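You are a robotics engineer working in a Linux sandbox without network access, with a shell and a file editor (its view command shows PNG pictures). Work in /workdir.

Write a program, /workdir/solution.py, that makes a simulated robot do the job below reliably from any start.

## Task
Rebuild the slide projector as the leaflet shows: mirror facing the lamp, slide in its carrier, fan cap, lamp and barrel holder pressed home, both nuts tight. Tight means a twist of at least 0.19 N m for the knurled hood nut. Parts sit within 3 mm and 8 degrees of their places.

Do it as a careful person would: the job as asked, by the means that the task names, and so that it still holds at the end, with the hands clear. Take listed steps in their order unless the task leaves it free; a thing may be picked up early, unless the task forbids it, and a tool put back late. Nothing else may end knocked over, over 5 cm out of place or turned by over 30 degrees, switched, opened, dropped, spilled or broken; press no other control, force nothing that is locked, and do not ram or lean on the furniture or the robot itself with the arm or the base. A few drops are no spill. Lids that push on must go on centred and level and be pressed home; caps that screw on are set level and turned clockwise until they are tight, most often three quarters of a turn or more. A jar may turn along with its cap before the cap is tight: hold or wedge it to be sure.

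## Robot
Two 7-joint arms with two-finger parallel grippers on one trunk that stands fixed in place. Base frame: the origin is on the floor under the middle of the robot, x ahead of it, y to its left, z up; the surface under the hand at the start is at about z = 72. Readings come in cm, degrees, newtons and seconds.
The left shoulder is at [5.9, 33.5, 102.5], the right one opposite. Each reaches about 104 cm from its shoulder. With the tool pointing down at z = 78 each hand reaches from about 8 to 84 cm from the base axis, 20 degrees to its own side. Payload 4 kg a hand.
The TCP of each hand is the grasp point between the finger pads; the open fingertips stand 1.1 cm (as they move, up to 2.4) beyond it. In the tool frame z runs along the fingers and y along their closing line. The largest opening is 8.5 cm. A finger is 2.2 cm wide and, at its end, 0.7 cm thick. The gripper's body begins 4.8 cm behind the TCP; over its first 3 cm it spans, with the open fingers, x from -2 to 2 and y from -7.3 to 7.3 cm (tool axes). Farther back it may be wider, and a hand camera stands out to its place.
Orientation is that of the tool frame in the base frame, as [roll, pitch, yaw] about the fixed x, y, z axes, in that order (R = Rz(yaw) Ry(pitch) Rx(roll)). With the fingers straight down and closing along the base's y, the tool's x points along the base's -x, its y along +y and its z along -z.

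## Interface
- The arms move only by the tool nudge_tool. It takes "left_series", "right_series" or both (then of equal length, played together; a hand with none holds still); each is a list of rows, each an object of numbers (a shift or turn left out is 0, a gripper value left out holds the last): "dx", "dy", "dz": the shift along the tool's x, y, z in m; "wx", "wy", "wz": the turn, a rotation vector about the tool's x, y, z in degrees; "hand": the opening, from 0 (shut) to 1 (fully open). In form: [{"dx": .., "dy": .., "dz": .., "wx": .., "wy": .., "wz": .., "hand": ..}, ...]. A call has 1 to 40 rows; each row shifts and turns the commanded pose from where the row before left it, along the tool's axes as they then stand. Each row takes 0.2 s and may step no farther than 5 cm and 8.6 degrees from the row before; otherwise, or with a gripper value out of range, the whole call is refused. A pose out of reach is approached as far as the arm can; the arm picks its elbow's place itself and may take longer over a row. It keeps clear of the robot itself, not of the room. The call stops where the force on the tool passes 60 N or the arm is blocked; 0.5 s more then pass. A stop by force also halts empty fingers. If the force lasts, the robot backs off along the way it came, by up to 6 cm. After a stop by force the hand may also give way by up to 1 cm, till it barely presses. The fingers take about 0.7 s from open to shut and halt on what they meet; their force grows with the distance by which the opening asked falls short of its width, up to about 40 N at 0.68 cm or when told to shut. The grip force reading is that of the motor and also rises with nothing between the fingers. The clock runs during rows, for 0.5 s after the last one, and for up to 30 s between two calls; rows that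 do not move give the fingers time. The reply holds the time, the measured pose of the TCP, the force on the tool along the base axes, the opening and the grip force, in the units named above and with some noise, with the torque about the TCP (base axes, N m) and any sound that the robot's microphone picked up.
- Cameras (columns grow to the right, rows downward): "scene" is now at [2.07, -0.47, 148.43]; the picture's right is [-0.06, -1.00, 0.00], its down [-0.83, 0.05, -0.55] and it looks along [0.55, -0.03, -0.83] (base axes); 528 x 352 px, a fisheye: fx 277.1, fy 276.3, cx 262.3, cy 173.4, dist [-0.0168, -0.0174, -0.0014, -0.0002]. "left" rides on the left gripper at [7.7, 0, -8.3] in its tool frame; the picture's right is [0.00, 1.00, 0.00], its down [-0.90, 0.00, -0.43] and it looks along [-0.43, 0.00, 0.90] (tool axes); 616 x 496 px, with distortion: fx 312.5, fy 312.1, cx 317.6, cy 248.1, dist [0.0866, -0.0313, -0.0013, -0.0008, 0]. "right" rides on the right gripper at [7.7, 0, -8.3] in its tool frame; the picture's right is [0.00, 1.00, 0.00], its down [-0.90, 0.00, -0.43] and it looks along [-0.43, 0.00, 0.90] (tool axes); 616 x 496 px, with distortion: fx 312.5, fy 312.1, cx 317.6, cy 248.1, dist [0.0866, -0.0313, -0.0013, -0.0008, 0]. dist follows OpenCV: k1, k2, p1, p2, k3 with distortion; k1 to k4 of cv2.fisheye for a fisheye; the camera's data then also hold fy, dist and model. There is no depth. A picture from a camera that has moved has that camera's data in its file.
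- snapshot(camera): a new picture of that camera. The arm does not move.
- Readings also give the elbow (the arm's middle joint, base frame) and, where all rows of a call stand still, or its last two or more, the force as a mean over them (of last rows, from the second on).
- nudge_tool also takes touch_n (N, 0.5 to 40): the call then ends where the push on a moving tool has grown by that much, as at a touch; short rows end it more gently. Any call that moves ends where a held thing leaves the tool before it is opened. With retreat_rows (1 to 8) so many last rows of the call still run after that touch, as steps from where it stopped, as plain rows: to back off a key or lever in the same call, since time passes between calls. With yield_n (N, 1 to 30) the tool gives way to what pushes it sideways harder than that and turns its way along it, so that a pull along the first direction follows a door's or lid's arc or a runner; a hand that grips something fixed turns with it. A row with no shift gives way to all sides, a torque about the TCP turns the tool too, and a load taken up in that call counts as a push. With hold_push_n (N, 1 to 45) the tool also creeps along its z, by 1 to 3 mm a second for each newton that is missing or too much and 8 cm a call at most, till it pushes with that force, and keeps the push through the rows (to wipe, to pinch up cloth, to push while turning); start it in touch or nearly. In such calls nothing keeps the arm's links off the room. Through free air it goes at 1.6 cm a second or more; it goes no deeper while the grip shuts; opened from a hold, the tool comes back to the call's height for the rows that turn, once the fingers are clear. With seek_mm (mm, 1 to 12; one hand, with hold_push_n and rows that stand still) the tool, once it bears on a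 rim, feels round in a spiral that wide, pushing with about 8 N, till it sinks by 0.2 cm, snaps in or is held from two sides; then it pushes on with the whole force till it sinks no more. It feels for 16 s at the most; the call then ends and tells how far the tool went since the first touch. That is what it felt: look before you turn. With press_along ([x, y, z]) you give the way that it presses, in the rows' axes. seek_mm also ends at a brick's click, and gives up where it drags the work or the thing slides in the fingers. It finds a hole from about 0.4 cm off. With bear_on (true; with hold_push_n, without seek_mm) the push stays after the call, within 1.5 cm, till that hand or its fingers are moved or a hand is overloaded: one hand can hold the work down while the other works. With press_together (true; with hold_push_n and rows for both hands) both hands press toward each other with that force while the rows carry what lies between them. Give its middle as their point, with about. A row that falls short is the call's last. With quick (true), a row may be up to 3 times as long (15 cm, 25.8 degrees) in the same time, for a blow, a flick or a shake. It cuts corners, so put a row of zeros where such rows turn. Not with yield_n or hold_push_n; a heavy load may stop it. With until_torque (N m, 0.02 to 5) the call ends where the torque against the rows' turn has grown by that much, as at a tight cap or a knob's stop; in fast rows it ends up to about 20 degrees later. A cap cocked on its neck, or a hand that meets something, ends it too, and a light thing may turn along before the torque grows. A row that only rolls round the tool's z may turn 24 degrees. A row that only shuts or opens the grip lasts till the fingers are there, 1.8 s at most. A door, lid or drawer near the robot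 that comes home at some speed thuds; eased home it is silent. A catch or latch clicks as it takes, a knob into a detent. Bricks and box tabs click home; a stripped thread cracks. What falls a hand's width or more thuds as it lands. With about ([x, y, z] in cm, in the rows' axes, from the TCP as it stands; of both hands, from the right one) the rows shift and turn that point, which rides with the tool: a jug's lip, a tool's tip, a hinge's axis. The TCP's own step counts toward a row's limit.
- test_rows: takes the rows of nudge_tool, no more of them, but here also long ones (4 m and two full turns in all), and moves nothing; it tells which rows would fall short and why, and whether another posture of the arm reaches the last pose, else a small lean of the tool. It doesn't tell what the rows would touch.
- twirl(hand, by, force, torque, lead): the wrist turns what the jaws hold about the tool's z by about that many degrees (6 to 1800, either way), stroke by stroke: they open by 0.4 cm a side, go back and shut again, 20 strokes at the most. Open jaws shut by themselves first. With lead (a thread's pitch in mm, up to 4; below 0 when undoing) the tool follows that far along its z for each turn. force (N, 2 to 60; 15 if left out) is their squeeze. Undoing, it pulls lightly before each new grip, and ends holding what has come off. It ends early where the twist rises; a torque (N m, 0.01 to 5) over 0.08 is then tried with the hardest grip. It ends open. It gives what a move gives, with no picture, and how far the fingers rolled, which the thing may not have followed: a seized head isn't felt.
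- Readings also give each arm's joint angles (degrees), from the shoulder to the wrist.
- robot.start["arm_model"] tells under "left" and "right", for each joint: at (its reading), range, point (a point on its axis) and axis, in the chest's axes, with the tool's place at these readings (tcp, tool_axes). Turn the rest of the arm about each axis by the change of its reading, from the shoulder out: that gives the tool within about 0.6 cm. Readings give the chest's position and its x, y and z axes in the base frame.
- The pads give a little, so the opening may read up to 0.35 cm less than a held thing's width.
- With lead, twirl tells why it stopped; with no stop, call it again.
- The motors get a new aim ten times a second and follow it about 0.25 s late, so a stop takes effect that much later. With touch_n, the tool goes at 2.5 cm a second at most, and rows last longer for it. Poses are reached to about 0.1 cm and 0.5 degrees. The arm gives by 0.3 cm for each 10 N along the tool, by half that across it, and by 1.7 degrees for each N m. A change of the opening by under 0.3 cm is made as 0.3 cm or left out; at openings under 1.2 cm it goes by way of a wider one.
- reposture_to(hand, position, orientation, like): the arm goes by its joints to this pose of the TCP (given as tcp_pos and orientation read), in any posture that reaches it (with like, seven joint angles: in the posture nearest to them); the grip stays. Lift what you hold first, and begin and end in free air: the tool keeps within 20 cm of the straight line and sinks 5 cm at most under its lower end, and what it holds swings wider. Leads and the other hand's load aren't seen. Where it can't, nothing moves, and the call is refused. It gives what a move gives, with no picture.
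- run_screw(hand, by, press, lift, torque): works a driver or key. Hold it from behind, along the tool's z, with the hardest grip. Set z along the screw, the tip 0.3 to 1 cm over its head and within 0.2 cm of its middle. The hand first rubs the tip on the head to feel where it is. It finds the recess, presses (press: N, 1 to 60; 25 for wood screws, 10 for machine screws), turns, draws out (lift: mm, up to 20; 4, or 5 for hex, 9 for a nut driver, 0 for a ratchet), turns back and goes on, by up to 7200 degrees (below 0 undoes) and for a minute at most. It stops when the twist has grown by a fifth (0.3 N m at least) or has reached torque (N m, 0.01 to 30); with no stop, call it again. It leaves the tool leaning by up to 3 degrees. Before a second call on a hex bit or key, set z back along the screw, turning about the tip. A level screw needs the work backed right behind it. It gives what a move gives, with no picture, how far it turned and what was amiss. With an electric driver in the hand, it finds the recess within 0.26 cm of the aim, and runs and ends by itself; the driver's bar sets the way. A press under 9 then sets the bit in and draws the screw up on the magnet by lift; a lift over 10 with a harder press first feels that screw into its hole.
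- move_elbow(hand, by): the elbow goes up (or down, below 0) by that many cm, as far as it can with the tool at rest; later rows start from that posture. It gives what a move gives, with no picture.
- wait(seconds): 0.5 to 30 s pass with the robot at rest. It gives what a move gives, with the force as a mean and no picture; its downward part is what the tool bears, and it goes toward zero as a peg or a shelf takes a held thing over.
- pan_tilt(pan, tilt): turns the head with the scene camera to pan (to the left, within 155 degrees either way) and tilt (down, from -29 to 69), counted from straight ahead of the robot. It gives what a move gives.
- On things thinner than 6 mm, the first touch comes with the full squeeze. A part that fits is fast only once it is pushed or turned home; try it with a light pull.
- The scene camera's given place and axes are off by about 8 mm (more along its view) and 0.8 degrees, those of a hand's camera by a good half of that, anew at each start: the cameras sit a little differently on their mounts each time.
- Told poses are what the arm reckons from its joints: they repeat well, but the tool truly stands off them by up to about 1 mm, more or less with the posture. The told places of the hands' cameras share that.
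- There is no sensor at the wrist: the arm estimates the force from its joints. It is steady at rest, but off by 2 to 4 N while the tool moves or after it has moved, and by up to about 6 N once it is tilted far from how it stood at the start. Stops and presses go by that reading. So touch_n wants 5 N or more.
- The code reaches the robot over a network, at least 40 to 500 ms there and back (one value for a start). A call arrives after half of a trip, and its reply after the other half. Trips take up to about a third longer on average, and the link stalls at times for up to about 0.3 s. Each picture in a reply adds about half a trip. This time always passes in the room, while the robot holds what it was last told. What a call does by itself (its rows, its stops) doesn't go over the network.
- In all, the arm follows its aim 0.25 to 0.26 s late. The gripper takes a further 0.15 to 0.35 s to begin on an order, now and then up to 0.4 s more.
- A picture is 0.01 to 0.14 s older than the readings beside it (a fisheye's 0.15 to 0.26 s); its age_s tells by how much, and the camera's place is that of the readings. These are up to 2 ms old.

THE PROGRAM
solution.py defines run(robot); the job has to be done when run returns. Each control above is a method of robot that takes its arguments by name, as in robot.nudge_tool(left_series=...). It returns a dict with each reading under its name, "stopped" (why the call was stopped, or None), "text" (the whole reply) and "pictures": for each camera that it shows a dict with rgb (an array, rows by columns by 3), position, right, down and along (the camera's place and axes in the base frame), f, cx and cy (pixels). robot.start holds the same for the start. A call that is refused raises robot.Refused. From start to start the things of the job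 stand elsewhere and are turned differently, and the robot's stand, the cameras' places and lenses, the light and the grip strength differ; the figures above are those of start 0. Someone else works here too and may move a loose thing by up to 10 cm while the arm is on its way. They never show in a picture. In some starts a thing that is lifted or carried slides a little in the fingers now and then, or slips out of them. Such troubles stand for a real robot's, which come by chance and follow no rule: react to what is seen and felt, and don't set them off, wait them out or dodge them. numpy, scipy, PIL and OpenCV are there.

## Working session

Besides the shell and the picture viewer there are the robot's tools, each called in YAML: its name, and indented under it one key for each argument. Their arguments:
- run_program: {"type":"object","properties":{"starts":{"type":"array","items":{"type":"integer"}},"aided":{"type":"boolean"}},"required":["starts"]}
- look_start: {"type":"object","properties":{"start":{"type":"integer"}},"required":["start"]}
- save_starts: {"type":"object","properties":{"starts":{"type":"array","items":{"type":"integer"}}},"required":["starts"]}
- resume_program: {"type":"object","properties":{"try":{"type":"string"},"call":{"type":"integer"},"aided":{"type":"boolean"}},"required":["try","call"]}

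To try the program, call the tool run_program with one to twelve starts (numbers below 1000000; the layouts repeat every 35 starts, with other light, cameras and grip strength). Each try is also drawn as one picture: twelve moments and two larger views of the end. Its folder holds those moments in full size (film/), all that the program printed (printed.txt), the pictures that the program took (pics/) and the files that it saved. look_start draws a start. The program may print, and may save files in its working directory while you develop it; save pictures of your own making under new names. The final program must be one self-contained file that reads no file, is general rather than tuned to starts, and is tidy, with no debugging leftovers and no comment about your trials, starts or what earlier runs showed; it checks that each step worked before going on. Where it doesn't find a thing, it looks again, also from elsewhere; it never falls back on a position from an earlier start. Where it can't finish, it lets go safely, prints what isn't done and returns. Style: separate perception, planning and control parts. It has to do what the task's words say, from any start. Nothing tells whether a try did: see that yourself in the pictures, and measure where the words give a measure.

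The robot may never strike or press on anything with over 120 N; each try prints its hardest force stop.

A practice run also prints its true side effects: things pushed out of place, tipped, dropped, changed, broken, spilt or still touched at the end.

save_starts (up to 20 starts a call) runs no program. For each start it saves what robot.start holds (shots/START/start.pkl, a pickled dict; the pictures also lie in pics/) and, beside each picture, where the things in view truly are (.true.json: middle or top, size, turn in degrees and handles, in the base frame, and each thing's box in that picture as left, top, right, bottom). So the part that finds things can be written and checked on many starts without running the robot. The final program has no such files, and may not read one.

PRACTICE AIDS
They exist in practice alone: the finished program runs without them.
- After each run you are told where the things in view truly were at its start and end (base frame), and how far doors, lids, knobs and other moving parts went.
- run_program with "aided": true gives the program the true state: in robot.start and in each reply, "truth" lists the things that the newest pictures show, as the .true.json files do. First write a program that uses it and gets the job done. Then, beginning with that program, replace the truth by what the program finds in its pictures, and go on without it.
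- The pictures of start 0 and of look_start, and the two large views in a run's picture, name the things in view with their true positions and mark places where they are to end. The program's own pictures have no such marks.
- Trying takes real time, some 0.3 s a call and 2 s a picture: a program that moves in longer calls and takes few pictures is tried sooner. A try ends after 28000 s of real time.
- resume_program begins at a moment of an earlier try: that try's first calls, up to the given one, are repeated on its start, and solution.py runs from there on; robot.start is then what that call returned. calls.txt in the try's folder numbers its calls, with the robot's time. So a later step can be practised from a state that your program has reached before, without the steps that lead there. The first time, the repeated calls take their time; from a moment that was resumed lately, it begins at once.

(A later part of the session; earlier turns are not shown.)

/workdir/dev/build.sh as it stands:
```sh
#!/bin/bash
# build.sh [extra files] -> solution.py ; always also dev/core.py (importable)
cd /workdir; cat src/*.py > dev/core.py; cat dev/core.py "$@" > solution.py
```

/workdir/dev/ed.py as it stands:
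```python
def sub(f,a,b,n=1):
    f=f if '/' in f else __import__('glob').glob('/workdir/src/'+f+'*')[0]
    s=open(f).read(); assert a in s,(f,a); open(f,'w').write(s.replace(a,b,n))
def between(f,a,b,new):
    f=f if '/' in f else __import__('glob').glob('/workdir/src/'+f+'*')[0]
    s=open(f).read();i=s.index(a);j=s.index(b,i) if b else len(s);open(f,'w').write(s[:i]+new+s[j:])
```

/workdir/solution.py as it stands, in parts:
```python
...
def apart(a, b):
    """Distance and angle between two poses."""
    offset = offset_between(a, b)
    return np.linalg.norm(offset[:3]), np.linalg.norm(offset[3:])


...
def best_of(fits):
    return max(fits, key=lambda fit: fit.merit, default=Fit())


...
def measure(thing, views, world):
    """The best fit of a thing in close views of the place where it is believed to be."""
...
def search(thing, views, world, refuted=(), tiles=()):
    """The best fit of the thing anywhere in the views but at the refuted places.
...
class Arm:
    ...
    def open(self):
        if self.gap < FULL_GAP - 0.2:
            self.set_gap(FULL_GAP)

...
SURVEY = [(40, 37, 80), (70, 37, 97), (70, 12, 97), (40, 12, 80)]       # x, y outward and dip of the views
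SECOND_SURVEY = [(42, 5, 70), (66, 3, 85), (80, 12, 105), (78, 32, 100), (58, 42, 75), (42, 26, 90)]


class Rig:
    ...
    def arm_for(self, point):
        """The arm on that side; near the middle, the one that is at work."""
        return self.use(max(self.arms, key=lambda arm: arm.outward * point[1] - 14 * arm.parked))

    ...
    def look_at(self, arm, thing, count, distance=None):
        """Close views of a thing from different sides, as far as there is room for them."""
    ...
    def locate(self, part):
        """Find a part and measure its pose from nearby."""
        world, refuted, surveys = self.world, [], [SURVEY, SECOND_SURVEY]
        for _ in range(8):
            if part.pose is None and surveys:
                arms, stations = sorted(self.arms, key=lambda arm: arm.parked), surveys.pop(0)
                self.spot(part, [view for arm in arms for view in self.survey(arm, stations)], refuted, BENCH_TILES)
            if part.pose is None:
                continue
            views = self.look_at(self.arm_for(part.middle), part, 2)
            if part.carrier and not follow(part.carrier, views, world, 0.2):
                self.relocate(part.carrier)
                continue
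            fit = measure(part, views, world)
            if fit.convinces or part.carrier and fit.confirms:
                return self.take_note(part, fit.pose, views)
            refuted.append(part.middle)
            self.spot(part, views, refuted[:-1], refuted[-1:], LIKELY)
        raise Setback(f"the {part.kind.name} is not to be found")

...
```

```bash
cd /workdir/dev && cat > e6.py <<'E'
from ed import *
sub('75','''            fit = measure(part, views, world)
            if fit.convinces or part.carrier''','''            fit = measure(part, views, world)
            if fit.convinces and apart(fit.pose, part.pose)[0] > OFF_CENTRE:
                part.pose = fit.pose
                views = self.look_at(self.arm_for(part.middle), part, 2)
                fit = best_of([fit, measure(part, views, world)])
            if fit.convinces or part.carrier''')
sub('75','''(58, 42, 75), (42, 26, 90)]
''','''(58, 42, 75), (42, 26, 90)]
OFF_CENTRE = 3.0        # a part found this far from where the views were aimed is looked at again
''')
E
python3 e6.py && cd .. && awk 'length>120{print FILENAME": "FNR}' src/*.py; dev/build.sh && python3 - <<'E'
import ast,re,builtins
s=open('/workdir/solution.py').read();t=ast.parse(s)
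defs={}
for n in t.body:
    if isinstance(n,(ast.FunctionDef,ast.ClassDef)): defs[n.name]=n
    elif isinstance(n,ast.Assign):
        for x in ast.walk(n):
            if isinstance(x,ast.Name) and isinstance(x.ctx,ast.Store): defs[x.id]=n
    elif isinstance(n,(ast.Import,ast.ImportFrom)):
        for a in n.names: defs[a.asname or a.name]=n
used={x.id for x in ast.walk(t) if isinstance(x,ast.Name) and isinstance(x.ctx,ast.Load)}
print('unused',[d for d in defs if d not in used])
attrs={x.attr for x in ast.walk(t) if isinstance(x,ast.Attribute) and isinstance(x.ctx,ast.Load)}
print('unused methods',[f.name for c in t.body if isinstance(c,ast.ClassDef) for f in c.body if isinstance(f,ast.FunctionDef) and f.name not in attrs and not f.name.startswith('__')])
stored={x.id for x in ast.walk(t) if isinstance(x,ast.Name) and isinstance(x.ctx,ast.Store)}|{a.arg for x in ast.walk(t) if isinstance(x,ast.arguments) for a in x.args+x.kwonlyargs+[y for y in (x.vararg,x.kwarg) if y]}|{x.name for x in ast.walk(t) if isinstance(x,(ast.FunctionDef,ast.ExceptHandler))}
print('undefined',used-stored-set(defs)-set(dir(builtins)))
print([l for l in s.split('\n') if re.search(r'truth|pickle|debug|TODO|\bopen\(|start \d|layout|trial run|print\(',l)])
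E
wc -l solution.py; grep -n "#" solution.py | grep -v "# ====" | cut -c1-150
```

```text
unused []
unused methods []
undefined set()
['    def open(self):', '        self.use(arm).open()', '                print(f"One view is left out: {setback}.")', '        arm.open()', '            print(f"Setback: {setback}.")', '        print(f"Stopped: {setback}.")', '    print("Not done: " + ", ".join(step.kind.name for step in steps) + "." if steps else "The projector is rebuilt.")']
2351 solution.py
26:# Geometry: poses and solids
238:# Geometry: the gripper, the kit and the bench
302:    mark: str = None            # the colour by which it is looked for
303:    downs: tuple = (-Z,)        # its own directions that may point down when it lies still
304:    folds: int = 1              # it is the same after a turn of 360 / folds degrees about its z
306:    rolls: bool = False         # it is round about its z, or nearly
307:    tips: tuple = ()            # more directions that may point down when it is let go: it then tips upright
315:MAKESHIFT = 40      # the cost of a grasp that is only good enough to get a part out of a tight spot
344:# The base's x runs from the fan to the barrel; its origin is on the table under its middle.
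383:RACK_SLOTS = [(shift(3.1 * k, 0, 3.7), 0.35 if k else 0.2) for k in range(-2, 3)]      # poses and half widths
455:LEAFLET_MARGIN = [prism((-22.4, 22.4), [(-10.6, 0), (5.2, 27.4), (10.6, 0)], "white")]     # where its rim may show
495:# Perception: views and the fitting of a shape's edges to them
514:        self.load = []      # what the hand holds, as screens
640:FAINT, LIKELY, SURE = 0.15, 0.3, 0.4        # merits: worth a look if there is no better, worth a look, believed
647:    support: float = 0.0    # the share of the expected edges that the pictures show
648:    seen: float = 0.0       # the length of the expected edges, in pixels
649:    colours: float = 0.0    # how well the pictures' colours agree, from -1 to 1
650:    footing: float = 1.0    # how well a thing can rest in that pose, from 0 to 1
744:# Perception: colours
747:# Brightness, its spread, red over green and blue over green: logarithms, against the table top.
755:STRAY = 25          # the likelihood of a pixel that shows none of these
871:# Perception: the search for things
1171:    # One view tells distance poorly: a part that only looks a little nearer or farther has not moved.
1203:# Perception: what is believed about the bench
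1211:    carrier: object = None      # the base or the rack, if it sits in one of them
1212:    fast: bool = False          # it has been pressed home or screwed tight
1213:    doubted: bool = False       # the latest look did not show it at its pose
1214:    rescues: int = 0            # how often it was tried to get it out of a tight spot
1228:        self.balked = []        # the tool's poses at setbacks; others are preferred from then on
1257:# Planning: arm kinematics
1260:ARM_ROLLS = np.array([-25.0, 0, -50, 25, -75, -100])      # values of the third joint that are tried
1340:# Planning: clearances, ways and viewpoints
1343:SMALL_MOVE = 35         # joint travel up to which the tool goes in a straight line
1471:# Planning: grasps and transfers
1474:# Where on the pad a part may be taken: sideways, behind the tip, and the cost of that.
1477:PICK_PLAY, RELEASE_PLAY, TIGHT_PLAY = 1.2, 0.7, 0.5     # how much wider than the part the fingers open
1478:HOVER = 6.0             # the height from which a part is approached
1479:DRAG = 4.0              # how far a part that cannot be grasped is drawn along
1480:HANDY = 11.0            # transfers that cost more are worth a regrasp
1532:        self.at_least = self.costs.min(1)       # for each grasp; it grows as more is worked out
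1717:# Control: one arm
1736:        self.aim = self.pose        # the commanded pose, to which rows add
1738:        self.load = None            # the thing in the fingers
1739:        self.hold = None            # its pose in the tool's frame
1740:        self.width = None           # its width between the pads
1828:# Control: moving about and looking
1831:SURVEY = [(40, 37, 80), (70, 37, 97), (70, 12, 97), (40, 12, 80)]       # x, y outward and dip of the views
1833:OFF_CENTRE = 3.0        # a part found this far from where the views were aimed is looked at again
1995:# Control: picking, seating, pressing and screwing
1998:TOUCH, STUCK = 7, 14        # the forces at which a descent and a lift end
1999:RUB, EASE = 7, 14           # the pushes that drag a part along and that ease it into its guides
2000:SNAP, HOME = 25, 33         # the pushes that take a part home, in the fingers and then under the fingertips
2001:TIGHT, SAFE = 0.28, 0.45    # the twists (N m) to which a nut is run down and then made sure of
2234:# The job
2240:    seat: np.ndarray        # the part's pose in the frame of the base
2241:    depth: float            # how far above its seat it meets its guides
2242:    slack: float            # how far above its seat it may stop before it is let go
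2243:    finish: str = None      # "press" or "screw"
2260:MOST_MOVES, MOST_SETBACKS = 22, 10      # for one step
```

```bash
cd /workdir && sed -i 's/def open(self):/def open_fingers(self):/' src/70_arm.py && sed -i 's/\.open()/.open_fingers()/' src/75_rig.py && dev/build.sh && grep -n "open_fingers" solution.py && python3 -c "import solution" && rm -rf __pycache__ && cp -r src dev/src_041 && md5sum solution.py
```

```text
1817:    def open_fingers(self):
1875:        self.use(arm).open_fingers()
1887:        arm.open_fingers()
dbc703794baf0e3b513250e0d2f7504c  solution.py
```

run_program:
  starts: [1198,1234,1270,1306,1342,1378,1414,1450,1486,1522,1558,1594]

```text
start 1198: the program ran to its end; ended at 1646 s after 679 calls; force stops 0; side effects: none; picture: runs/041_start1198/film.png
truly, at the start (base frame, cm): lamp mirror middle [51.0, 27.4, 75.7], turned -75.0 degrees; brass-framed lens middle [53.4, 18.4, 75.7], turned -75.0 degrees; green heat filter middle [50.2, 30.4, 75.7], turned -75.0 degrees; steel-framed lens middle [52.6, 21.4, 75.7], turned -75.0 degrees; fan wheel middle [40.6, -6.3, 73.2], turned -153.0 degrees; slide carrier middle [39.9, -43.8, 74.3], turned 126.0 degrees; colour slide middle [51.8, 24.4, 75.7], turned -75.0 degrees; lens barrel middle [44.9, -19.6, 74.2], turned -126.0 degrees; lamp hood middle [68.0, 15.7, 76.9], turned 99.0 degrees; fan cap middle [36.3, -26.5, 72.6], turned 165.0 degrees; projector lamp middle [68.9, -5.3, 73.2], turned -168.0 degrees; barrel holder middle [50.4, -37.4, 73.4], turned -121.0 degrees; knurled hood nut middle [53.7, -23.9, 73.7], turned -124.0 degrees; knurled hood nut middle [73.5, -14.6, 72.7], turned -66.0 degrees; projector base middle [54.3, -3.3, 77.9], turned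 -90.0 degrees; lens rack middle [51.8, 24.4, 73.3], turned -75.0 degrees
truly, at the end (base frame, cm): slide carrier middle [54.5, -10.0, 77.3], turned -90.0 degrees; colour slide middle [54.6, -10.1, 78.5], turned -90.0 degrees; lens barrel middle [54.6, -14.8, 78.5], turned -90.0 degrees; lamp hood middle [54.6, 1.0, 79.9], turned -90.0 degrees; barrel holder middle [54.6, -14.4, 78.6], turned -90.0 degrees; knurled hood nut middle [51.2, 7.8, 83.6], turned -144.0 degrees; knurled hood nut middle [58.0, 7.8, 83.6], turned -91.0 degrees; glass globe middle [51.2, -61.0, 78.8], turned -90.0 degrees; lock bolt middle [49.0, 52.4, 74.8], turned -90.0 degrees; globe gasket middle [51.2, -51.2, 74.2], turned -90.0 degrees; lock lever middle [49.0, 42.3, 74.1], turned -90.0 degrees; lock parts board middle [54.5, 47.5, 72.9], turned -90.0 degrees; wire guard middle [61.0, -56.0, 79.7], turned -90.0 degrees; lock plate middle [52.8, 70.0, 76.1], turned -90.0 degrees; lens rack middle [51.8, 24.4, 73.3], turned -75.0 degrees; light base middle [56.8, -76.0, 75.9], turned -90.0 degrees
Setback: the slide carrier is not in the fingers.
The projector is rebuilt.

start 1234: the program ran to its end; ended at 1884 s after 826 calls; force stops 0; side effects: none; picture: runs/041_start1234/film.png
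truly, at the start (base frame, cm): lamp mirror middle [48.7, 31.7, 75.7], turned -112.0 degrees; brass-framed lens middle [45.2, 23.1, 75.7], turned -112.0 degrees; green heat filter middle [49.8, 34.6, 75.7], turned -112.0 degrees; steel-framed lens middle [46.4, 25.9, 75.7], turned -112.0 degrees; fan wheel middle [39.0, -28.3, 73.2], turned 140.0 degrees; slide carrier middle [80.0, -38.3, 74.3], turned 98.0 degrees; colour slide middle [47.5, 28.8, 75.7], turned -112.0 degrees; lens barrel middle [50.5, -23.1, 74.2], turned -120.0 degrees; lamp hood middle [71.9, 31.0, 76.9], turned -92.0 degrees; fan cap middle [56.2, -36.1, 72.6], turned 108.0 degrees; projector lamp middle [78.9, -4.8, 73.2], turned 40.0 degrees; barrel holder middle [83.2, -31.2, 72.7], turned 105.0 degrees; knurled hood nut middle [48.3, -7.2, 72.7], turned -167.0 degrees; knurled hood nut middle [72.2, -2.7, 72.7], turned -125.0 degrees; lens rack middle [47.5, 28.8, 73.3], turned -112.0 degrees; lock lever middle [54.0, 47.4, 74.1], turned -90.0 degrees
truly, at the end (base frame, cm): slide carrier middle [59.5, -5.0, 77.3], turned -90.0 degrees; colour slide middle [59.5, -5.0, 78.5], turned -90.0 degrees; lens barrel middle [59.4, -9.9, 78.5], turned -90.0 degrees; lamp hood middle [59.4, 6.0, 79.9], turned -90.0 degrees; barrel holder middle [59.5, -9.4, 78.6], turned -90.0 degrees; knurled hood nut middle [56.1, 12.8, 83.6], turned 137.0 degrees; glass globe middle [56.2, -56.0, 78.8], turned -90.0 degrees; lock lever middle [54.0, 47.4, 74.1], turned -90.0 degrees; lock bolt middle [54.0, 57.4, 74.8], turned -90.0 degrees; globe gasket middle [56.2, -46.2, 74.2], turned -90.0 degrees; lock parts board middle [59.5, 52.5, 72.9], turned -90.0 degrees; lens rack middle [47.5, 28.8, 73.3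], turned -112.0 degrees; wire guard middle [66.0, -51.0, 79.7], turned -90.0 degrees; light base middle [61.8, -71.0, 75.9], turned -90.0 degrees; lock plate middle [57.8, 75.0, 76.1], turned -90.0 degrees
Setback: the hood is not in the fingers.
Setback: the barrel holder is not in the fingers.
The projector is rebuilt.

start 1270: the program ran to its end; ended at 1633 s after 657 calls; force stops 0; side effects: none; picture: runs/041_start1270/film.png
truly, at the start (base frame, cm): lamp mirror middle [53.3, 35.9, 75.7], turned -82.0 degrees; brass-framed lens middle [54.6, 26.7, 75.7], turned -82.0 degrees; green heat filter middle [52.8, 38.9, 75.7], turned -82.0 degrees; steel-framed lens middle [54.2, 29.7, 75.7], turned -82.0 degrees; fan wheel middle [86.9, -28.6, 73.2], turned -68.0 degrees; slide carrier middle [47.0, 10.1, 74.3], turned -77.0 degrees; colour slide middle [53.7, 32.8, 75.7], turned -82.0 degrees; lens barrel middle [71.2, 1.0, 74.2], turned -36.0 degrees; lamp hood middle [71.5, 30.5, 76.9], turned -81.0 degrees; fan cap middle [69.0, 15.3, 72.6], turned 180.0 degrees; projector lamp middle [76.3, -10.1, 73.2], turned -93.0 degrees; barrel holder middle [70.4, -34.3, 73.5], turned -44.0 degrees; knurled hood nut middle [42.1, 0.4, 72.7], turned -118.0 degrees; knurled hood nut middle [56.2, -23.7, 73.7], turned -15.0 degrees; lock lever middle [54.0, 47.3, 74.1], turned -90.0 degrees; post cap middle [59.5, 46.5, 73.6], turned -90.0 degrees
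truly, at the end (base frame, cm): slide carrier middle [59.6, -5.1, 77.3], turned 90.0 degrees; colour slide middle [59.5, -5.0, 78.5], turned -90.0 degrees; lens barrel middle [59.6, -9.9, 78.5], turned -90.0 degrees; lamp hood middle [59.5, 5.9, 79.9], turned -90.0 degrees; barrel holder middle [59.5, -9.4, 78.6], turned -90.0 degrees; knurled hood nut middle [56.1, 12.8, 83.6], turned -25.0 degrees; glass globe middle [56.2, -56.0, 78.8], turned -90.0 degrees; lock lever middle [54.0, 47.3, 74.1], turned -90.0 degrees; lock bolt middle [54.0, 57.4, 74.8], turned -90.0 degrees; globe gasket middle [56.2, -46.2, 74.2], turned -90.0 degrees; lock parts board middle [59.5, 52.5, 72.9], turned -90.0 degrees; lens rack middle [53.7, 32.8, 73.3], turned -82.0 degrees; wire guard middle [66.0, -51.0, 79.7], turned -90.0 degrees; light base middle [61.8, -71.0, 75.9], turned -90.0 degrees; lock plate middle [57.8, 75.0, 76.1], turned -90.0 degrees
The projector is rebuilt.

start 1306: the program ran to its end; ended at 1736 s after 697 calls; force stops 0; side effects: none; picture: runs/041_start1306/film.png
truly, at the start (base frame, cm): lamp mirror middle [53.6, 23.4, 75.7], turned -111.0 degrees; brass-framed lens middle [50.2, 14.7, 75.7], turned -111.0 degrees; green heat filter middle [54.7, 26.3, 75.7], turned -111.0 degrees; steel-framed lens middle [51.3, 17.6, 75.7], turned -111.0 degrees; fan wheel middle [67.0, -1.6, 73.2], turned 5.0 degrees; slide carrier middle [68.1, -21.1, 74.3], turned -92.0 degrees; colour slide middle [52.5, 20.5, 75.7], turned -111.0 degrees; lens barrel middle [78.5, -44.8, 74.2], turned -5.0 degrees; lamp hood middle [65.1, 21.5, 76.9], turned -90.0 degrees; fan cap middle [61.6, -33.4, 73.6], turned 33.0 degrees; projector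 lamp middle [66.4, -48.8, 73.2], turned 116.0 degrees; barrel holder middle [74.6, -29.8, 73.1], turned -105.0 degrees; knurled hood nut middle [36.9, -13.3, 72.7], turned 56.0 degrees; knurled hood nut middle [43.2, -9.0, 72.7], turned -32.0 degrees; projector base middle [54.3, -8.2, 77.9], turned -90.0 degrees; lens rack middle [52.5, 20.5, 73.3], turned -111.0 degrees
truly, at the end (base frame, cm): slide carrier middle [54.5, -15.0, 77.3], turned -90.0 degrees; colour slide middle [54.6, -15.1, 78.5], turned -90.0 degrees; lens barrel middle [54.6, -19.8, 78.5], turned -90.0 degrees; lamp hood middle [54.5, -4.1, 79.9], turned -90.0 degrees; barrel holder middle [54.5, -19.4, 78.6], turned 90.0 degrees; knurled hood nut middle [51.1, 2.8, 83.6], turned -4.0 degrees; lock bolt middle [49.0, 47.4, 74.8], turned -90.0 degrees; glass globe middle [51.2, -66.0, 78.8], turned -90.0 degrees; globe gasket middle [51.2, -56.2, 74.2], turned -90.0 degrees; lock lever middle [49.0, 37.4, 74.1], turned -90.0 degrees; lock parts board middle [54.5, 42.5, 72.9], turned -90.0 degrees; lock plate middle [52.8, 65.0, 76.1], turned -90.0 degrees; wire guard middle [61.0, -61.0, 79.7], turned -90.0 degrees; projector parts board middle [63.2, -37.8, 73.4], turned -97.0 degrees; red cross-head screwdriver middle [67.8, 45.0, 73.5], turned -90.0 degrees; lock cover middle [67.2, 68.0, 75.9], turned -90.0 degrees
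Setback: the fan wheel is not in the fingers.
Setback: the fingers met something above the barrel holder.
The projector is rebuilt.

start 1342: the program ran to its end; ended at 1686 s after 660 calls; force stops 0; side effects: none; picture: runs/041_start1342/film.png
truly, at the start (base frame, cm): lamp mirror middle [54.8, 32.9, 75.7], turned -104.0 degrees; brass-framed lens middle [52.5, 23.9, 75.7], turned -104.0 degrees; green heat filter middle [55.5, 35.9, 75.7], turned -104.0 degrees; steel-framed lens middle [53.3, 26.9, 75.7], turned -104.0 degrees; fan wheel middle [35.2, -15.1, 73.2], turned -12.0 degrees; slide carrier middle [68.6, -11.3, 74.3], turned 99.0 degrees; colour slide middle [54.0, 29.9, 75.7], turned -104.0 degrees; lens barrel middle [52.6, -35.6, 74.2], turned 4.0 degrees; lamp hood middle [74.3, 30.7, 76.9], turned -143.0 degrees; fan cap middle [66.3, 8.9, 72.6], turned -73.0 degrees; projector lamp middle [44.5, -34.4, 73.2], turned -92.0 degrees; barrel holder middle [71.9, -1.6, 72.7], turned 143.0 degrees; knurled hood nut middle [61.6, -21.6, 73.7], turned 118.0 degrees; knurled hood nut middle [72.5, -37.4, 72.7], turned 14.0 degrees; lens rack middle [54.0, 29.9, 73.3], turned -104.0 degrees; lock lever middle [49.0, 47.3, 74.1], turned -90.0 degrees
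truly, at the end (base frame, cm): slide carrier middle [54.5, -5.0, 77.3], turned 90.0 degrees; colour slide middle [54.5, -4.9, 78.5], turned -90.0 degrees; lens barrel middle [54.6, -9.9, 78.5], turned -90.0 degrees; lamp hood middle [54.5, 6.0, 79.9], turned -90.0 degrees; barrel holder middle [54.5, -9.4, 78.6], turned -90.0 degrees; knurled hood nut middle [57.9, 12.8, 83.6], turned 47.0 degrees; knurled hood nut middle [51.1, 12.8, 83.6], turned 25.0 degrees; glass globe middle [51.2, -56.0, 78.8], turned -90.0 degrees; lock lever middle [49.0, 47.3, 74.1], turned -90.0 degrees; lock bolt middle [49.0, 57.4, 74.8], turned -90.0 degrees; globe gasket middle [51.2, -46.2, 74.2], turned -90.0 degrees; lock parts board middle [54.5, 52.5, 72.9], turned -90.0 degrees; wire guard middle [61.0, -51.0, 79.7], turned -90.0 degrees; lens rack middle [54.0, 29.9, 73.3], turned -104.0 degrees; light base middle [56.8, -71.0, 75.9], turned -90.0 degrees; lock plate middle [52.8, 75.0, 76.1], turned -90.0 degrees
Setback: the lens barrel slipped from the fingers.
The projector is rebuilt.

start 1378: the program ran to its end; ended at 1725 s after 663 calls; force stops 0; side effects: none; picture: runs/041_start1378/film.png
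truly, at the start (base frame, cm): lamp mirror middle [55.3, 33.2, 75.7], turned -111.0 degrees; brass-framed lens middle [52.1, 24.5, 75.7], turned -111.0 degrees; green heat filter middle [56.4, 36.1, 75.7], turned -111.0 degrees; steel-framed lens middle [53.1, 27.4, 75.7], turned -111.0 degrees; fan wheel middle [46.8, -29.7, 73.2], turned 180.0 degrees; slide carrier middle [44.1, -1.8, 74.3], turned -93.0 degrees; colour slide middle [54.2, 30.3, 75.7], turned -111.0 degrees; lens barrel middle [60.9, -20.3, 75.2], turned 1.0 degrees; lamp hood middle [74.2, 27.8, 76.9], turned -82.0 degrees; fan cap middle [73.1, 13.2, 72.6], turned 159.0 degrees; projector lamp middle [77.4, 2.9, 73.2], turned -145.0 degrees; barrel holder middle [64.8, -33.4, 73.3], turned -88.0 degrees; knurled hood nut middle [47.6, -12.7, 72.7], turned 55.0 degrees; lens rack middle [54.2, 30.3, 73.3], turned -111.0 degrees; lock lever middle [54.0, 47.3, 74.1], turned -90.0 degrees; post cap middle [59.5, 46.5, 73.6], turned -90.0 degrees
truly, at the end (base frame, cm): slide carrier middle [59.5, -5.0, 77.3], turned -90.0 degrees; colour slide middle [59.5, -4.9, 78.5], turned -90.0 degrees; lens barrel middle [59.4, -9.8, 78.5], turned -90.0 degrees; lamp hood middle [59.4, 6.0, 79.9], turned -90.0 degrees; barrel holder middle [59.5, -9.4, 78.6], turned -90.0 degrees; knurled hood nut middle [56.1, 12.8, 83.6], turned -12.0 degrees; glass globe middle [56.2, -56.0, 78.8], turned -90.0 degrees; lock lever middle [54.0, 47.3, 74.1], turned -90.0 degrees; lock bolt middle [54.0, 57.4, 74.8], turned -90.0 degrees; globe gasket middle [56.2, -46.2, 74.2], turned -90.0 degrees; lock parts board middle [59.5, 52.5, 72.9], turned -90.0 degrees; wire guard middle [66.0, -51.0, 79.7], turned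 -90.0 degrees; lens rack middle [54.2, 30.3, 73.3], turned -111.0 degrees; light base middle [61.8, -71.0, 75.9], turned -90.0 degrees; lock plate middle [57.8, 75.0, 76.1], turned -90.0 degrees
The projector is rebuilt.

start 1414: the program ran to its end; ended at 1718 s after 672 calls; force stops 0; side effects: none; picture: runs/041_start1414/film.png
truly, at the start (base frame, cm): lamp mirror middle [51.2, 19.7, 75.7], turned -96.0 degrees; brass-framed lens middle [50.1, 10.5, 75.7], turned -96.0 degrees; green heat filter middle [51.5, 22.8, 75.7], turned -96.0 degrees; steel-framed lens middle [50.5, 13.5, 75.7], turned -96.0 degrees; fan wheel middle [66.6, -1.6, 73.2], turned -39.0 degrees; slide carrier middle [68.8, -48.5, 72.7], turned 22.0 degrees; colour slide middle [50.8, 16.6, 75.7], turned -96.0 degrees; lens barrel middle [79.8, -37.1, 74.2], turned -171.0 degrees; lamp hood middle [75.0, 18.9, 76.9], turned -177.0 degrees; fan cap middle [42.1, -9.2, 72.6], turned 12.0 degrees; projector lamp middle [40.8, -26.9, 73.2], turned -131.0 degrees; barrel holder middle [66.7, -17.2, 72.7], turned -56.0 degrees; knurled hood nut middle [63.3, -30.4, 73.7], turned -132.0 degrees; knurled hood nut middle [52.0, -29.8, 73.7], turned 69.0 degrees; lock lever middle [49.0, 37.4, 74.1], turned -90.0 degrees; lens rack middle [50.8, 16.6, 73.3], turned -96.0 degrees
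truly, at the end (base frame, cm): slide carrier middle [54.5, -15.0, 77.3], turned 90.0 degrees; colour slide middle [54.6, -15.1, 78.5], turned -90.0 degrees; lens barrel middle [54.5, -19.9, 78.5], turned -90.0 degrees; lamp hood middle [54.6, -4.0, 79.9], turned -90.0 degrees; barrel holder middle [54.5, -19.4, 78.6], turned -90.0 degrees; knurled hood nut middle [51.2, 2.8, 83.6], turned 76.0 degrees; lock bolt middle [49.0, 47.4, 74.8], turned -90.0 degrees; glass globe middle [51.2, -66.0, 78.8], turned -90.0 degrees; globe gasket middle [51.2, -56.2, 74.2], turned -90.0 degrees; lock lever middle [49.0, 37.4, 74.1], turned -90.0 degrees; lock parts board middle [54.5, 42.5, 72.9], turned -90.0 degrees; lock plate middle [52.8, 65.0, 76.1], turned -90.0 degrees; wire guard middle [61.0, -61.0, 79.7], turned -90.0 degrees; projector parts board middle [58.7, -35.6, 73.4], turned -93.0 degrees; red cross-head screwdriver middle [67.8, 45.0, 73.5], turned -90.0 degrees; lock cover middle [67.2, 68.0, 75.9], turned -90.0 degrees
The projector is rebuilt.

start 1450: the program ran to its end; ended at 1560 s after 662 calls; force stops 0; side effects: none; picture: runs/041_start1450/film.png
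truly, at the start (base frame, cm): lamp mirror middle [51.9, 31.1, 75.7], turned -71.0 degrees; brass-framed lens middle [54.9, 22.3, 75.7], turned -71.0 degrees; green heat filter middle [50.9, 34.1, 75.7], turned -71.0 degrees; steel-framed lens middle [53.9, 25.3, 75.7], turned -71.0 degrees; fan wheel middle [70.9, -4.6, 73.2], turned 49.0 degrees; slide carrier middle [64.4, -3.4, 74.3], turned -15.0 degrees; colour slide middle [52.9, 28.2, 75.7], turned -71.0 degrees; lens barrel middle [69.7, -15.4, 74.2], turned -8.0 degrees; lamp hood middle [77.6, 21.0, 76.9], turned 59.0 degrees; fan cap middle [58.7, -42.1, 72.6], turned 15.0 degrees; projector lamp middle [65.1, -42.7, 73.2], turned 29.0 degrees; barrel holder middle [71.3, -29.6, 75.7], turned 81.0 degrees; knurled hood nut middle [41.7, 1.6, 72.7], turned 169.0 degrees; knurled hood nut middle [37.3, -35.6, 72.7], turned 2.0 degrees; projector base middle [54.3, -3.2, 77.9], turned -90.0 degrees; lens rack middle [52.9, 28.2, 73.3], turned -71.0 degrees
truly, at the end (base frame, cm): steel-framed lens middle [54.5, -7.1, 78.5], turned -90.0 degrees; slide carrier middle [54.5, -10.0, 77.3], turned -90.0 degrees; colour slide middle [54.5, -10.0, 78.5], turned -90.0 degrees; lens barrel middle [54.6, -14.8, 78.5], turned -90.0 degrees; lamp hood middle [54.6, 1.1, 79.9], turned -90.0 degrees; barrel holder middle [54.5, -14.4, 78.6], turned 90.0 degrees; knurled hood nut middle [51.1, 7.8, 83.6], turned -143.0 degrees; glass globe middle [51.2, -61.0, 78.8], turned -90.0 degrees; lock bolt middle [49.0, 52.4, 74.8], turned -90.0 degrees; globe gasket middle [51.2, -51.2, 74.2], turned -90.0 degrees; lock lever middle [49.0, 42.4, 74.1], turned -90.0 degrees; lock parts board middle [54.5, 47.5, 72.9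], turned -90.0 degrees; wire guard middle [61.0, -56.0, 79.7], turned -90.0 degrees; lock plate middle [52.8, 70.0, 76.1], turned -90.0 degrees; lens rack middle [52.9, 28.2, 73.3], turned -71.0 degrees; light base middle [56.8, -76.0, 75.9], turned -90.0 degrees
The projector is rebuilt.

start 1486: the program ran to its end; ended at 1537 s after 611 calls; force stops 0; side effects: none; picture: runs/041_start1486/film.png
truly, at the start (base frame, cm): lamp mirror middle [46.2, 15.7, 75.7], turned -107.0 degrees; brass-framed lens middle [43.5, 6.8, 75.7], turned -107.0 degrees; green heat filter middle [47.1, 18.6, 75.7], turned -107.0 degrees; steel-framed lens middle [44.4, 9.7, 75.7], turned -107.0 degrees; fan wheel middle [41.2, -20.2, 73.2], turned -102.0 degrees; slide carrier middle [69.9, -20.3, 74.3], turned -106.0 degrees; colour slide middle [45.3, 12.7, 75.7], turned -107.0 degrees; lens barrel middle [62.3, -34.7, 75.2], turned 9.0 degrees; lamp hood middle [73.9, 18.4, 76.9], turned -13.0 degrees; fan cap middle [63.7, -24.6, 72.6], turned 10.0 degrees; barrel holder middle [53.0, -45.4, 73.7], turned 85.0 degrees; knurled hood nut middle [68.1, -15.6, 72.7], turned 12.0 degrees; knurled hood nut middle [42.9, -34.5, 72.7], turned 161.0 degrees; lens rack middle [45.3, 12.7, 73.3], turned -107.0 degrees; lock lever middle [49.0, 32.4, 74.1], turned -90.0 degrees; post cap middle [54.5, 31.5, 73.6], turned -90.0 degrees
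truly, at the end (base frame, cm): colour slide middle [54.5, -20.0, 78.5], turned -90.0 degrees; lens barrel middle [54.6, -24.8, 78.5], turned -90.0 degrees; lamp hood middle [54.6, -9.1, 79.9], turned -90.0 degrees; barrel holder middle [54.5, -24.4, 78.6], turned -90.0 degrees; knurled hood nut middle [51.1, -2.2, 83.6], turned -20.0 degrees; knurled hood nut middle [57.9, -2.2, 83.6], turned 135.0 degrees; lock bolt middle [49.0, 42.4, 74.8], turned -90.0 degrees; globe gasket middle [51.2, -61.2, 74.2], turned -90.0 degrees; lock plate middle [52.8, 60.0, 76.1], turned -90.0 degrees; glass globe middle [51.2, -71.0, 78.8], turned -90.0 degrees; lock lever middle [49.0, 32.4, 74.1], turned -90.0 degrees; lock parts board middle [54.5, 37.5, 72.9], turned -90.0 degrees; wire guard middle [61.0, -66.0, 79.7], turned -90.0 degrees; projector parts board middle [61.0, -39.2, 73.4], turned -90.0 degrees; lock cover middle [67.2, 63.0, 75.9], turned -90.0 degrees; steel lock wheel middle [50.0, 79.0, 74.0], turned -150.0 degrees
The projector is rebuilt.

start 1522: the program ran to its end; ended at 1799 s after 725 calls; force stops 0; side effects: none; picture: runs/041_start1522/film.png
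truly, at the start (base frame, cm): lamp mirror middle [51.8, 27.0, 75.7], turned -95.0 degrees; brass-framed lens middle [50.9, 17.7, 75.7], turned -95.0 degrees; green heat filter middle [52.1, 30.1, 75.7], turned -95.0 degrees; steel-framed lens middle [51.2, 20.8, 75.7], turned -95.0 degrees; fan wheel middle [38.1, 5.0, 73.2], turned 175.0 degrees; slide carrier middle [80.4, -40.5, 74.3], turned 142.0 degrees; colour slide middle [51.5, 23.9, 75.7], turned -95.0 degrees; lens barrel middle [67.3, -14.1, 74.2], turned 102.0 degrees; lamp hood middle [71.4, 25.4, 76.9], turned -175.0 degrees; fan cap middle [72.2, -12.5, 72.6], turned 168.0 degrees; projector lamp middle [65.5, -39.8, 73.2], turned 9.0 degrees; barrel holder middle [43.9, -24.8, 72.7], turned -170.0 degrees; knurled hood nut middle [72.5, -18.6, 72.7], turned -166.0 degrees; knurled hood nut middle [64.3, -25.7, 73.7], turned -165.0 degrees; projector base middle [54.3, -3.2, 77.9], turned -90.0 degrees; projector parts board middle [61.0, -29.2, 73.4], turned -90.0 degrees
truly, at the end (base frame, cm): slide carrier middle [54.6, -10.1, 77.3], turned -90.0 degrees; colour slide middle [54.5, -10.1, 78.5], turned -90.0 degrees; lens barrel middle [54.5, -15.0, 78.5], turned -90.0 degrees; lamp hood middle [54.4, 1.0, 79.9], turned -90.0 degrees; barrel holder middle [54.6, -14.4, 78.6], turned -90.0 degrees; knurled hood nut middle [51.1, 7.8, 83.6], turned 155.0 degrees; glass globe middle [51.2, -61.0, 78.8], turned -90.0 degrees; lock bolt middle [49.0, 52.4, 74.8], turned -90.0 degrees; globe gasket middle [51.2, -51.2, 74.2], turned -90.0 degrees; lock lever middle [49.0, 42.4, 74.1], turned -90.0 degrees; lock parts board middle [54.5, 47.5, 72.9], turned -90.0 degrees; wire guard middle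 [61.0, -56.0, 79.7], turned -90.0 degrees; lock plate middle [52.8, 70.0, 76.1], turned -90.0 degrees; lens rack middle [51.5, 23.9, 73.3], turned -95.0 degrees; light base middle [56.8, -76.0, 75.9], turned -90.0 degrees; red cross-head screwdriver middle [67.8, 50.0, 73.5], turned -90.0 degrees
Setback: the fan cap is not in the fingers.
Setback: the barrel holder slipped from the fingers.
The projector is rebuilt.

start 1558: the program ran to its end; ended at 1483 s after 615 calls; force stops 0; side effects: none; picture: runs/041_start1558/film.png
truly, at the start (base frame, cm): lamp mirror middle [50.7, 32.0, 75.7], turned -75.0 degrees; brass-framed lens middle [53.1, 23.1, 75.7], turned -75.0 degrees; green heat filter middle [49.9, 35.0, 75.7], turned -75.0 degrees; steel-framed lens middle [52.3, 26.1, 75.7], turned -75.0 degrees; fan wheel middle [65.8, -7.6, 73.2], turned 125.0 degrees; slide carrier middle [54.8, -32.4, 75.3], turned 141.0 degrees; colour slide middle [51.5, 29.0, 75.7], turned -75.0 degrees; lens barrel middle [70.2, 11.8, 74.2], turned -79.0 degrees; lamp hood middle [75.0, 34.3, 76.9], turned -4.0 degrees; fan cap middle [69.9, -36.2, 72.6], turned 145.0 degrees; projector lamp middle [63.2, -37.6, 73.2], turned 140.0 degrees; barrel holder middle [43.6, -14.8, 72.7], turned -88.0 degrees; knurled hood nut middle [33.1, -21.7, 72.7], turned 145.0 degrees; knurled hood nut middle [65.1, -28.6, 73.7], turned 32.0 degrees; projector base middle [54.3, 1.7, 77.9], turned -90.0 degrees; projector parts board middle [62.6, -24.5, 73.4], turned -90.0 degrees
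truly, at the end (base frame, cm): green heat filter middle [54.6, 0.1, 78.5], turned -90.0 degrees; slide carrier middle [54.5, -5.0, 77.3], turned -90.0 degrees; colour slide middle [54.6, -5.0, 78.5], turned -90.0 degrees; lens barrel middle [54.4, -9.9, 78.5], turned -90.0 degrees; lamp hood middle [54.5, 6.0, 79.9], turned -90.0 degrees; barrel holder middle [54.5, -9.4, 78.6], turned -90.0 degrees; knurled hood nut middle [51.2, 12.8, 83.6], turned 140.0 degrees; knurled hood nut middle [58.0, 12.8, 83.6], turned 28.0 degrees; glass globe middle [51.2, -56.0, 78.8], turned -90.0 degrees; lock lever middle [49.0, 47.3, 74.1], turned -90.0 degrees; lock bolt middle [49.0, 57.4, 74.8], turned -90.0 degrees; globe gasket middle [51.2, -46.2, 74.2], turned -90.0 degrees; lock parts board middle [54.5, 52.5, 72.9], turned -90.0 degrees; wire guard middle [61.0, -51.0, 79.7], turned -90.0 degrees; lens rack middle [51.5, 29.0, 73.3], turned -75.0 degrees; light base middle [56.8, -71.0, 75.9], turned -90.0 degrees
The projector is rebuilt.

start 1594: the program ran to its end; ended at 1590 s after 647 calls; force stops 0; side effects: none; picture: runs/041_start1594/film.png
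truly, at the start (base frame, cm): lamp mirror middle [46.1, 16.3, 75.7], turned -90.0 degrees; brass-framed lens middle [46.1, 7.0, 75.7], turned -90.0 degrees; green heat filter middle [46.1, 19.4, 75.7], turned -90.0 degrees; steel-framed lens middle [46.1, 10.1, 75.7], turned -90.0 degrees; fan wheel middle [43.2, -3.5, 73.2], turned -91.0 degrees; slide carrier middle [63.0, -46.5, 74.3], turned 29.0 degrees; colour slide middle [46.1, 13.2, 75.7], turned -90.0 degrees; lens barrel middle [70.3, -44.1, 74.7], turned 80.0 degrees; lamp hood middle [83.2, 19.8, 76.9], turned -53.0 degrees; fan cap middle [43.4, -9.9, 72.6], turned 88.0 degrees; projector lamp middle [56.5, -32.8, 74.2], turned -68.0 degrees; barrel holder middle [72.7, -15.0, 72.7], turned -46.0 degrees; knurled hood nut middle [48.4, -24.9, 72.7], turned -112.0 degrees; knurled hood nut middle [42.5, -32.0, 72.7], turned 82.0 degrees; lens rack middle [46.1, 13.2, 73.3], turned -90.0 degrees; lock lever middle [54.0, 37.3, 74.1], turned -90.0 degrees
truly, at the end (base frame, cm): slide carrier middle [59.5, -15.0, 77.3], turned 90.0 degrees; colour slide middle [59.5, -15.0, 78.5], turned -90.0 degrees; lens barrel middle [59.5, -19.9, 78.5], turned -90.0 degrees; lamp hood middle [59.5, -4.0, 79.9], turned -90.0 degrees; barrel holder middle [59.5, -19.4, 78.6], turned -90.0 degrees; knurled hood nut middle [56.1, 2.8, 83.6], turned -147.0 degrees; lock bolt middle [54.0, 47.4, 74.8], turned -90.0 degrees; glass globe middle [56.2, -66.0, 78.8], turned -90.0 degrees; globe gasket middle [56.2, -56.2, 74.2], turned -90.0 degrees; lock lever middle [54.0, 37.3, 74.1], turned -90.0 degrees; lock parts board middle [59.5, 42.5, 72.9], turned -90.0 degrees; lock plate middle [57.8, 65.0, 76.1],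 turned -90.0 degrees; wire guard middle [66.0, -61.0, 79.7], turned -90.0 degrees
Setback: the steel-framed lens slipped from the fingers.
The projector is rebuilt.
```

```bash
cd /workdir && ls runs/041_start1198 runs/041_start1198/film | tr '\n' ' '; ls runs/041_start1198/pics | head -6; cat runs/041_start1198/pics/$(ls runs/041_start1198/pics | grep json | sed -n 5p) | head -c 600; echo; grep -n "MIRROR_X" src/20_shapes.py | head -3; grep -c twirl runs/041_start*/calls.txt | tr '\n' ' '; cat dev/sv.py
```

```text
runs/041_start1198: calls.txt film film.png pics printed.txt solution.py  runs/041_start1198/film: 00_0s.png 01_43s.png 02_93s.png 03_168s.png 04_258s.png 05_372s.png 06_465s.png 07_648s.png 08_996s.png 09_1248s.png 10_1469s.png 11_1646s.png 000_left.json
000_left.png
000_right.json
000_right.png
000_scene.json
000_scene.png
{"position": [65.35, 37.0, 109.51], "right": [-0.0016, -1.0, 0.0033], "down": [-0.9924, 0.0013, -0.1227], "along": [0.1227, -0.0034, -0.9924], "f": 312.5, "cx": 317.6, "cy": 248.1, "fy": 312.1, "dist": [0.0866, -0.0313, -0.0013, -0.0008, 0], "model": "radial", "age_s": 0.021}
113:MIRROR_X, BRASS_X, GREEN_X, STEEL_X = -6.2, -0.5, 1.7, 3.9
137:    for x in (MIRROR_X, BRASS_X, GREEN_X, STEEL_X):
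runs/041_start1198/calls.txt:8 runs/041_start1234/calls.txt:8 runs/041_start1270/calls.txt:8 runs/041_start1306/calls.txt:8 runs/041_start1342/calls.txt:8 runs/041_start1378/calls.txt:8 runs/041_start1414/calls.txt:8 runs/041_start1450/calls.txt:8 runs/041_start1486/calls.txt:8 runs/041_start1522/calls.txt:8 runs/041_start1558/calls.txt:8 runs/041_start1594/calls.txt:8 import pickle,glob,sys,time,os
from core import *
np.set_printoptions(suppress=True,linewidth=170)
def load(run):
    out={};truth={}
    for h in 'rl':
        cam=Camera();V=[]
        for f in sorted(glob.glob(f'/workdir/runs/{run}/{h}[sc][0-9].pkl')):
            p=pickle.load(open(f,'rb'));v=View(p,cam,p['read'],8.51);v.name=f[-7:-4];v.read=p.get('read');V.append(v)
            for t in p['truth']:
                L=truth.setdefault(t['name'],[])
                if not any(np.allclose(t['centre'],u['centre'],atol=.3) for u in L): L.append(t)
        out[h]=V
    return out,truth
RUNS=[f'010_start{i}' for i in (8,29,6,14,15,20)]
def overlay(v,items,scale=2,crop=None,pad=15):
    im=(255*(v.rgb[...,::-1]/255.)**.7).astype(np.uint8)
    px=np.vstack([v.project(apply(T,Contour(v,s,T,[v.fingers]).points)) for s,T in items]+[np.zeros((0,2))])
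    lo,hi=np.zeros(2,int),v.size
    if crop:
        c=np.vstack([v.project(apply(T,s.corners)) for s,T in items]);c=c[c[:,0]>-99]
        if len(c):
            lo=np.clip(c.min(0)-pad,0,v.size-20).astype(int);hi=np.clip(c.max(0)+pad,lo+20,v.size).astype(int)
        scale=crop/max(hi-lo)
    im=cv2.resize(im[lo[1]:hi[1],lo[0]:hi[0]],None,fx=scale,fy=scale,interpolation=cv2.INTER_CUBIC)
    for q in (px-lo+.5)*scale-.5: cv2.circle(im,(int(round(q[0]*8)),int(round(q[1]*8))),5,(0,255,0),-1,cv2.LINE_AA,3)
    return im
def sheet(ims,cols,f='/workdir/dev/m.png'):
    H=max(i.shape[0] for i in ims);W=max(i.shape[1] for i in ims)
    ims=[cv2.copyMakeBorder(i,0,H-i.shape[0],0,W-i.shape[1],0) for i in ims]
    while len(ims)%cols: ims.append(np.zeros_like(ims[0]))
    cv2.imwrite(f,np.vstack([np.hstack(ims[i:i+cols]) for i in range(0,len(ims),cols)]))
```

```bash
cd /workdir; md5sum solution.py; wc -l solution.py; ls runs | grep '^041'; cat dev/sv.py | head -60
```

```text
dbc703794baf0e3b513250e0d2f7504c  solution.py
2351 solution.py
041_start1198
041_start1234
041_start1270
041_start1306
041_start1342
041_start1378
041_start1414
041_start1450
041_start1486
041_start1522
041_start1558
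041_start1594
import pickle,glob,sys,time,os
from core import *
np.set_printoptions(suppress=True,linewidth=170)
def load(run):
    out={};truth={}
    for h in 'rl':
        cam=Camera();V=[]
        for f in sorted(glob.glob(f'/workdir/runs/{run}/{h}[sc][0-9].pkl')):
            p=pickle.load(open(f,'rb'));v=View(p,cam,p['read'],8.51);v.name=f[-7:-4];v.read=p.get('read');V.append(v)
            for t in p['truth']:
                L=truth.setdefault(t['name'],[])
                if not any(np.allclose(t['centre'],u['centre'],atol=.3) for u in L): L.append(t)
        out[h]=V
    return out,truth
RUNS=[f'010_start{i}' for i in (8,29,6,14,15,20)]
def overlay(v,items,scale=2,crop=None,pad=15):
    im=(255*(v.rgb[...,::-1]/255.)**.7).astype(np.uint8)
    px=np.vstack([v.project(apply(T,Contour(v,s,T,[v.fingers]).points)) for s,T in items]+[np.zeros((0,2))])
    lo,hi=np.zeros(2,int),v.size
    if crop:
        c=np.vstack([v.project(apply(T,s.corners)) for s,T in items]);c=c[c[:,0]>-99]
        if len(c):
            lo=np.clip(c.min(0)-pad,0,v.size-20).astype(int);hi=np.clip(c.max(0)+pad,lo+20,v.size).astype(int)
        scale=crop/max(hi-lo)
    im=cv2.resize(im[lo[1]:hi[1],lo[0]:hi[0]],None,fx=scale,fy=scale,interpolation=cv2.INTER_CUBIC)
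    for q in (px-lo+.5)*scale-.5: cv2.circle(im,(int(round(q[0]*8)),int(round(q[1]*8))),5,(0,255,0),-1,cv2.LINE_AA,3)
    return im
def sheet(ims,cols,f='/workdir/dev/m.png'):
    H=max(i.shape[0] for i in ims);W=max(i.shape[1] for i in ims)
    ims=[cv2.copyMakeBorder(i,0,H-i.shape[0],0,W-i.shape[1],0) for i in ims]
    while len(ims)%cols: ims.append(np.zeros_like(ims[0]))
    cv2.imwrite(f,np.vstack([np.hstack(ims[i:i+cols]) for i in range(0,len(ims),cols)]))
```

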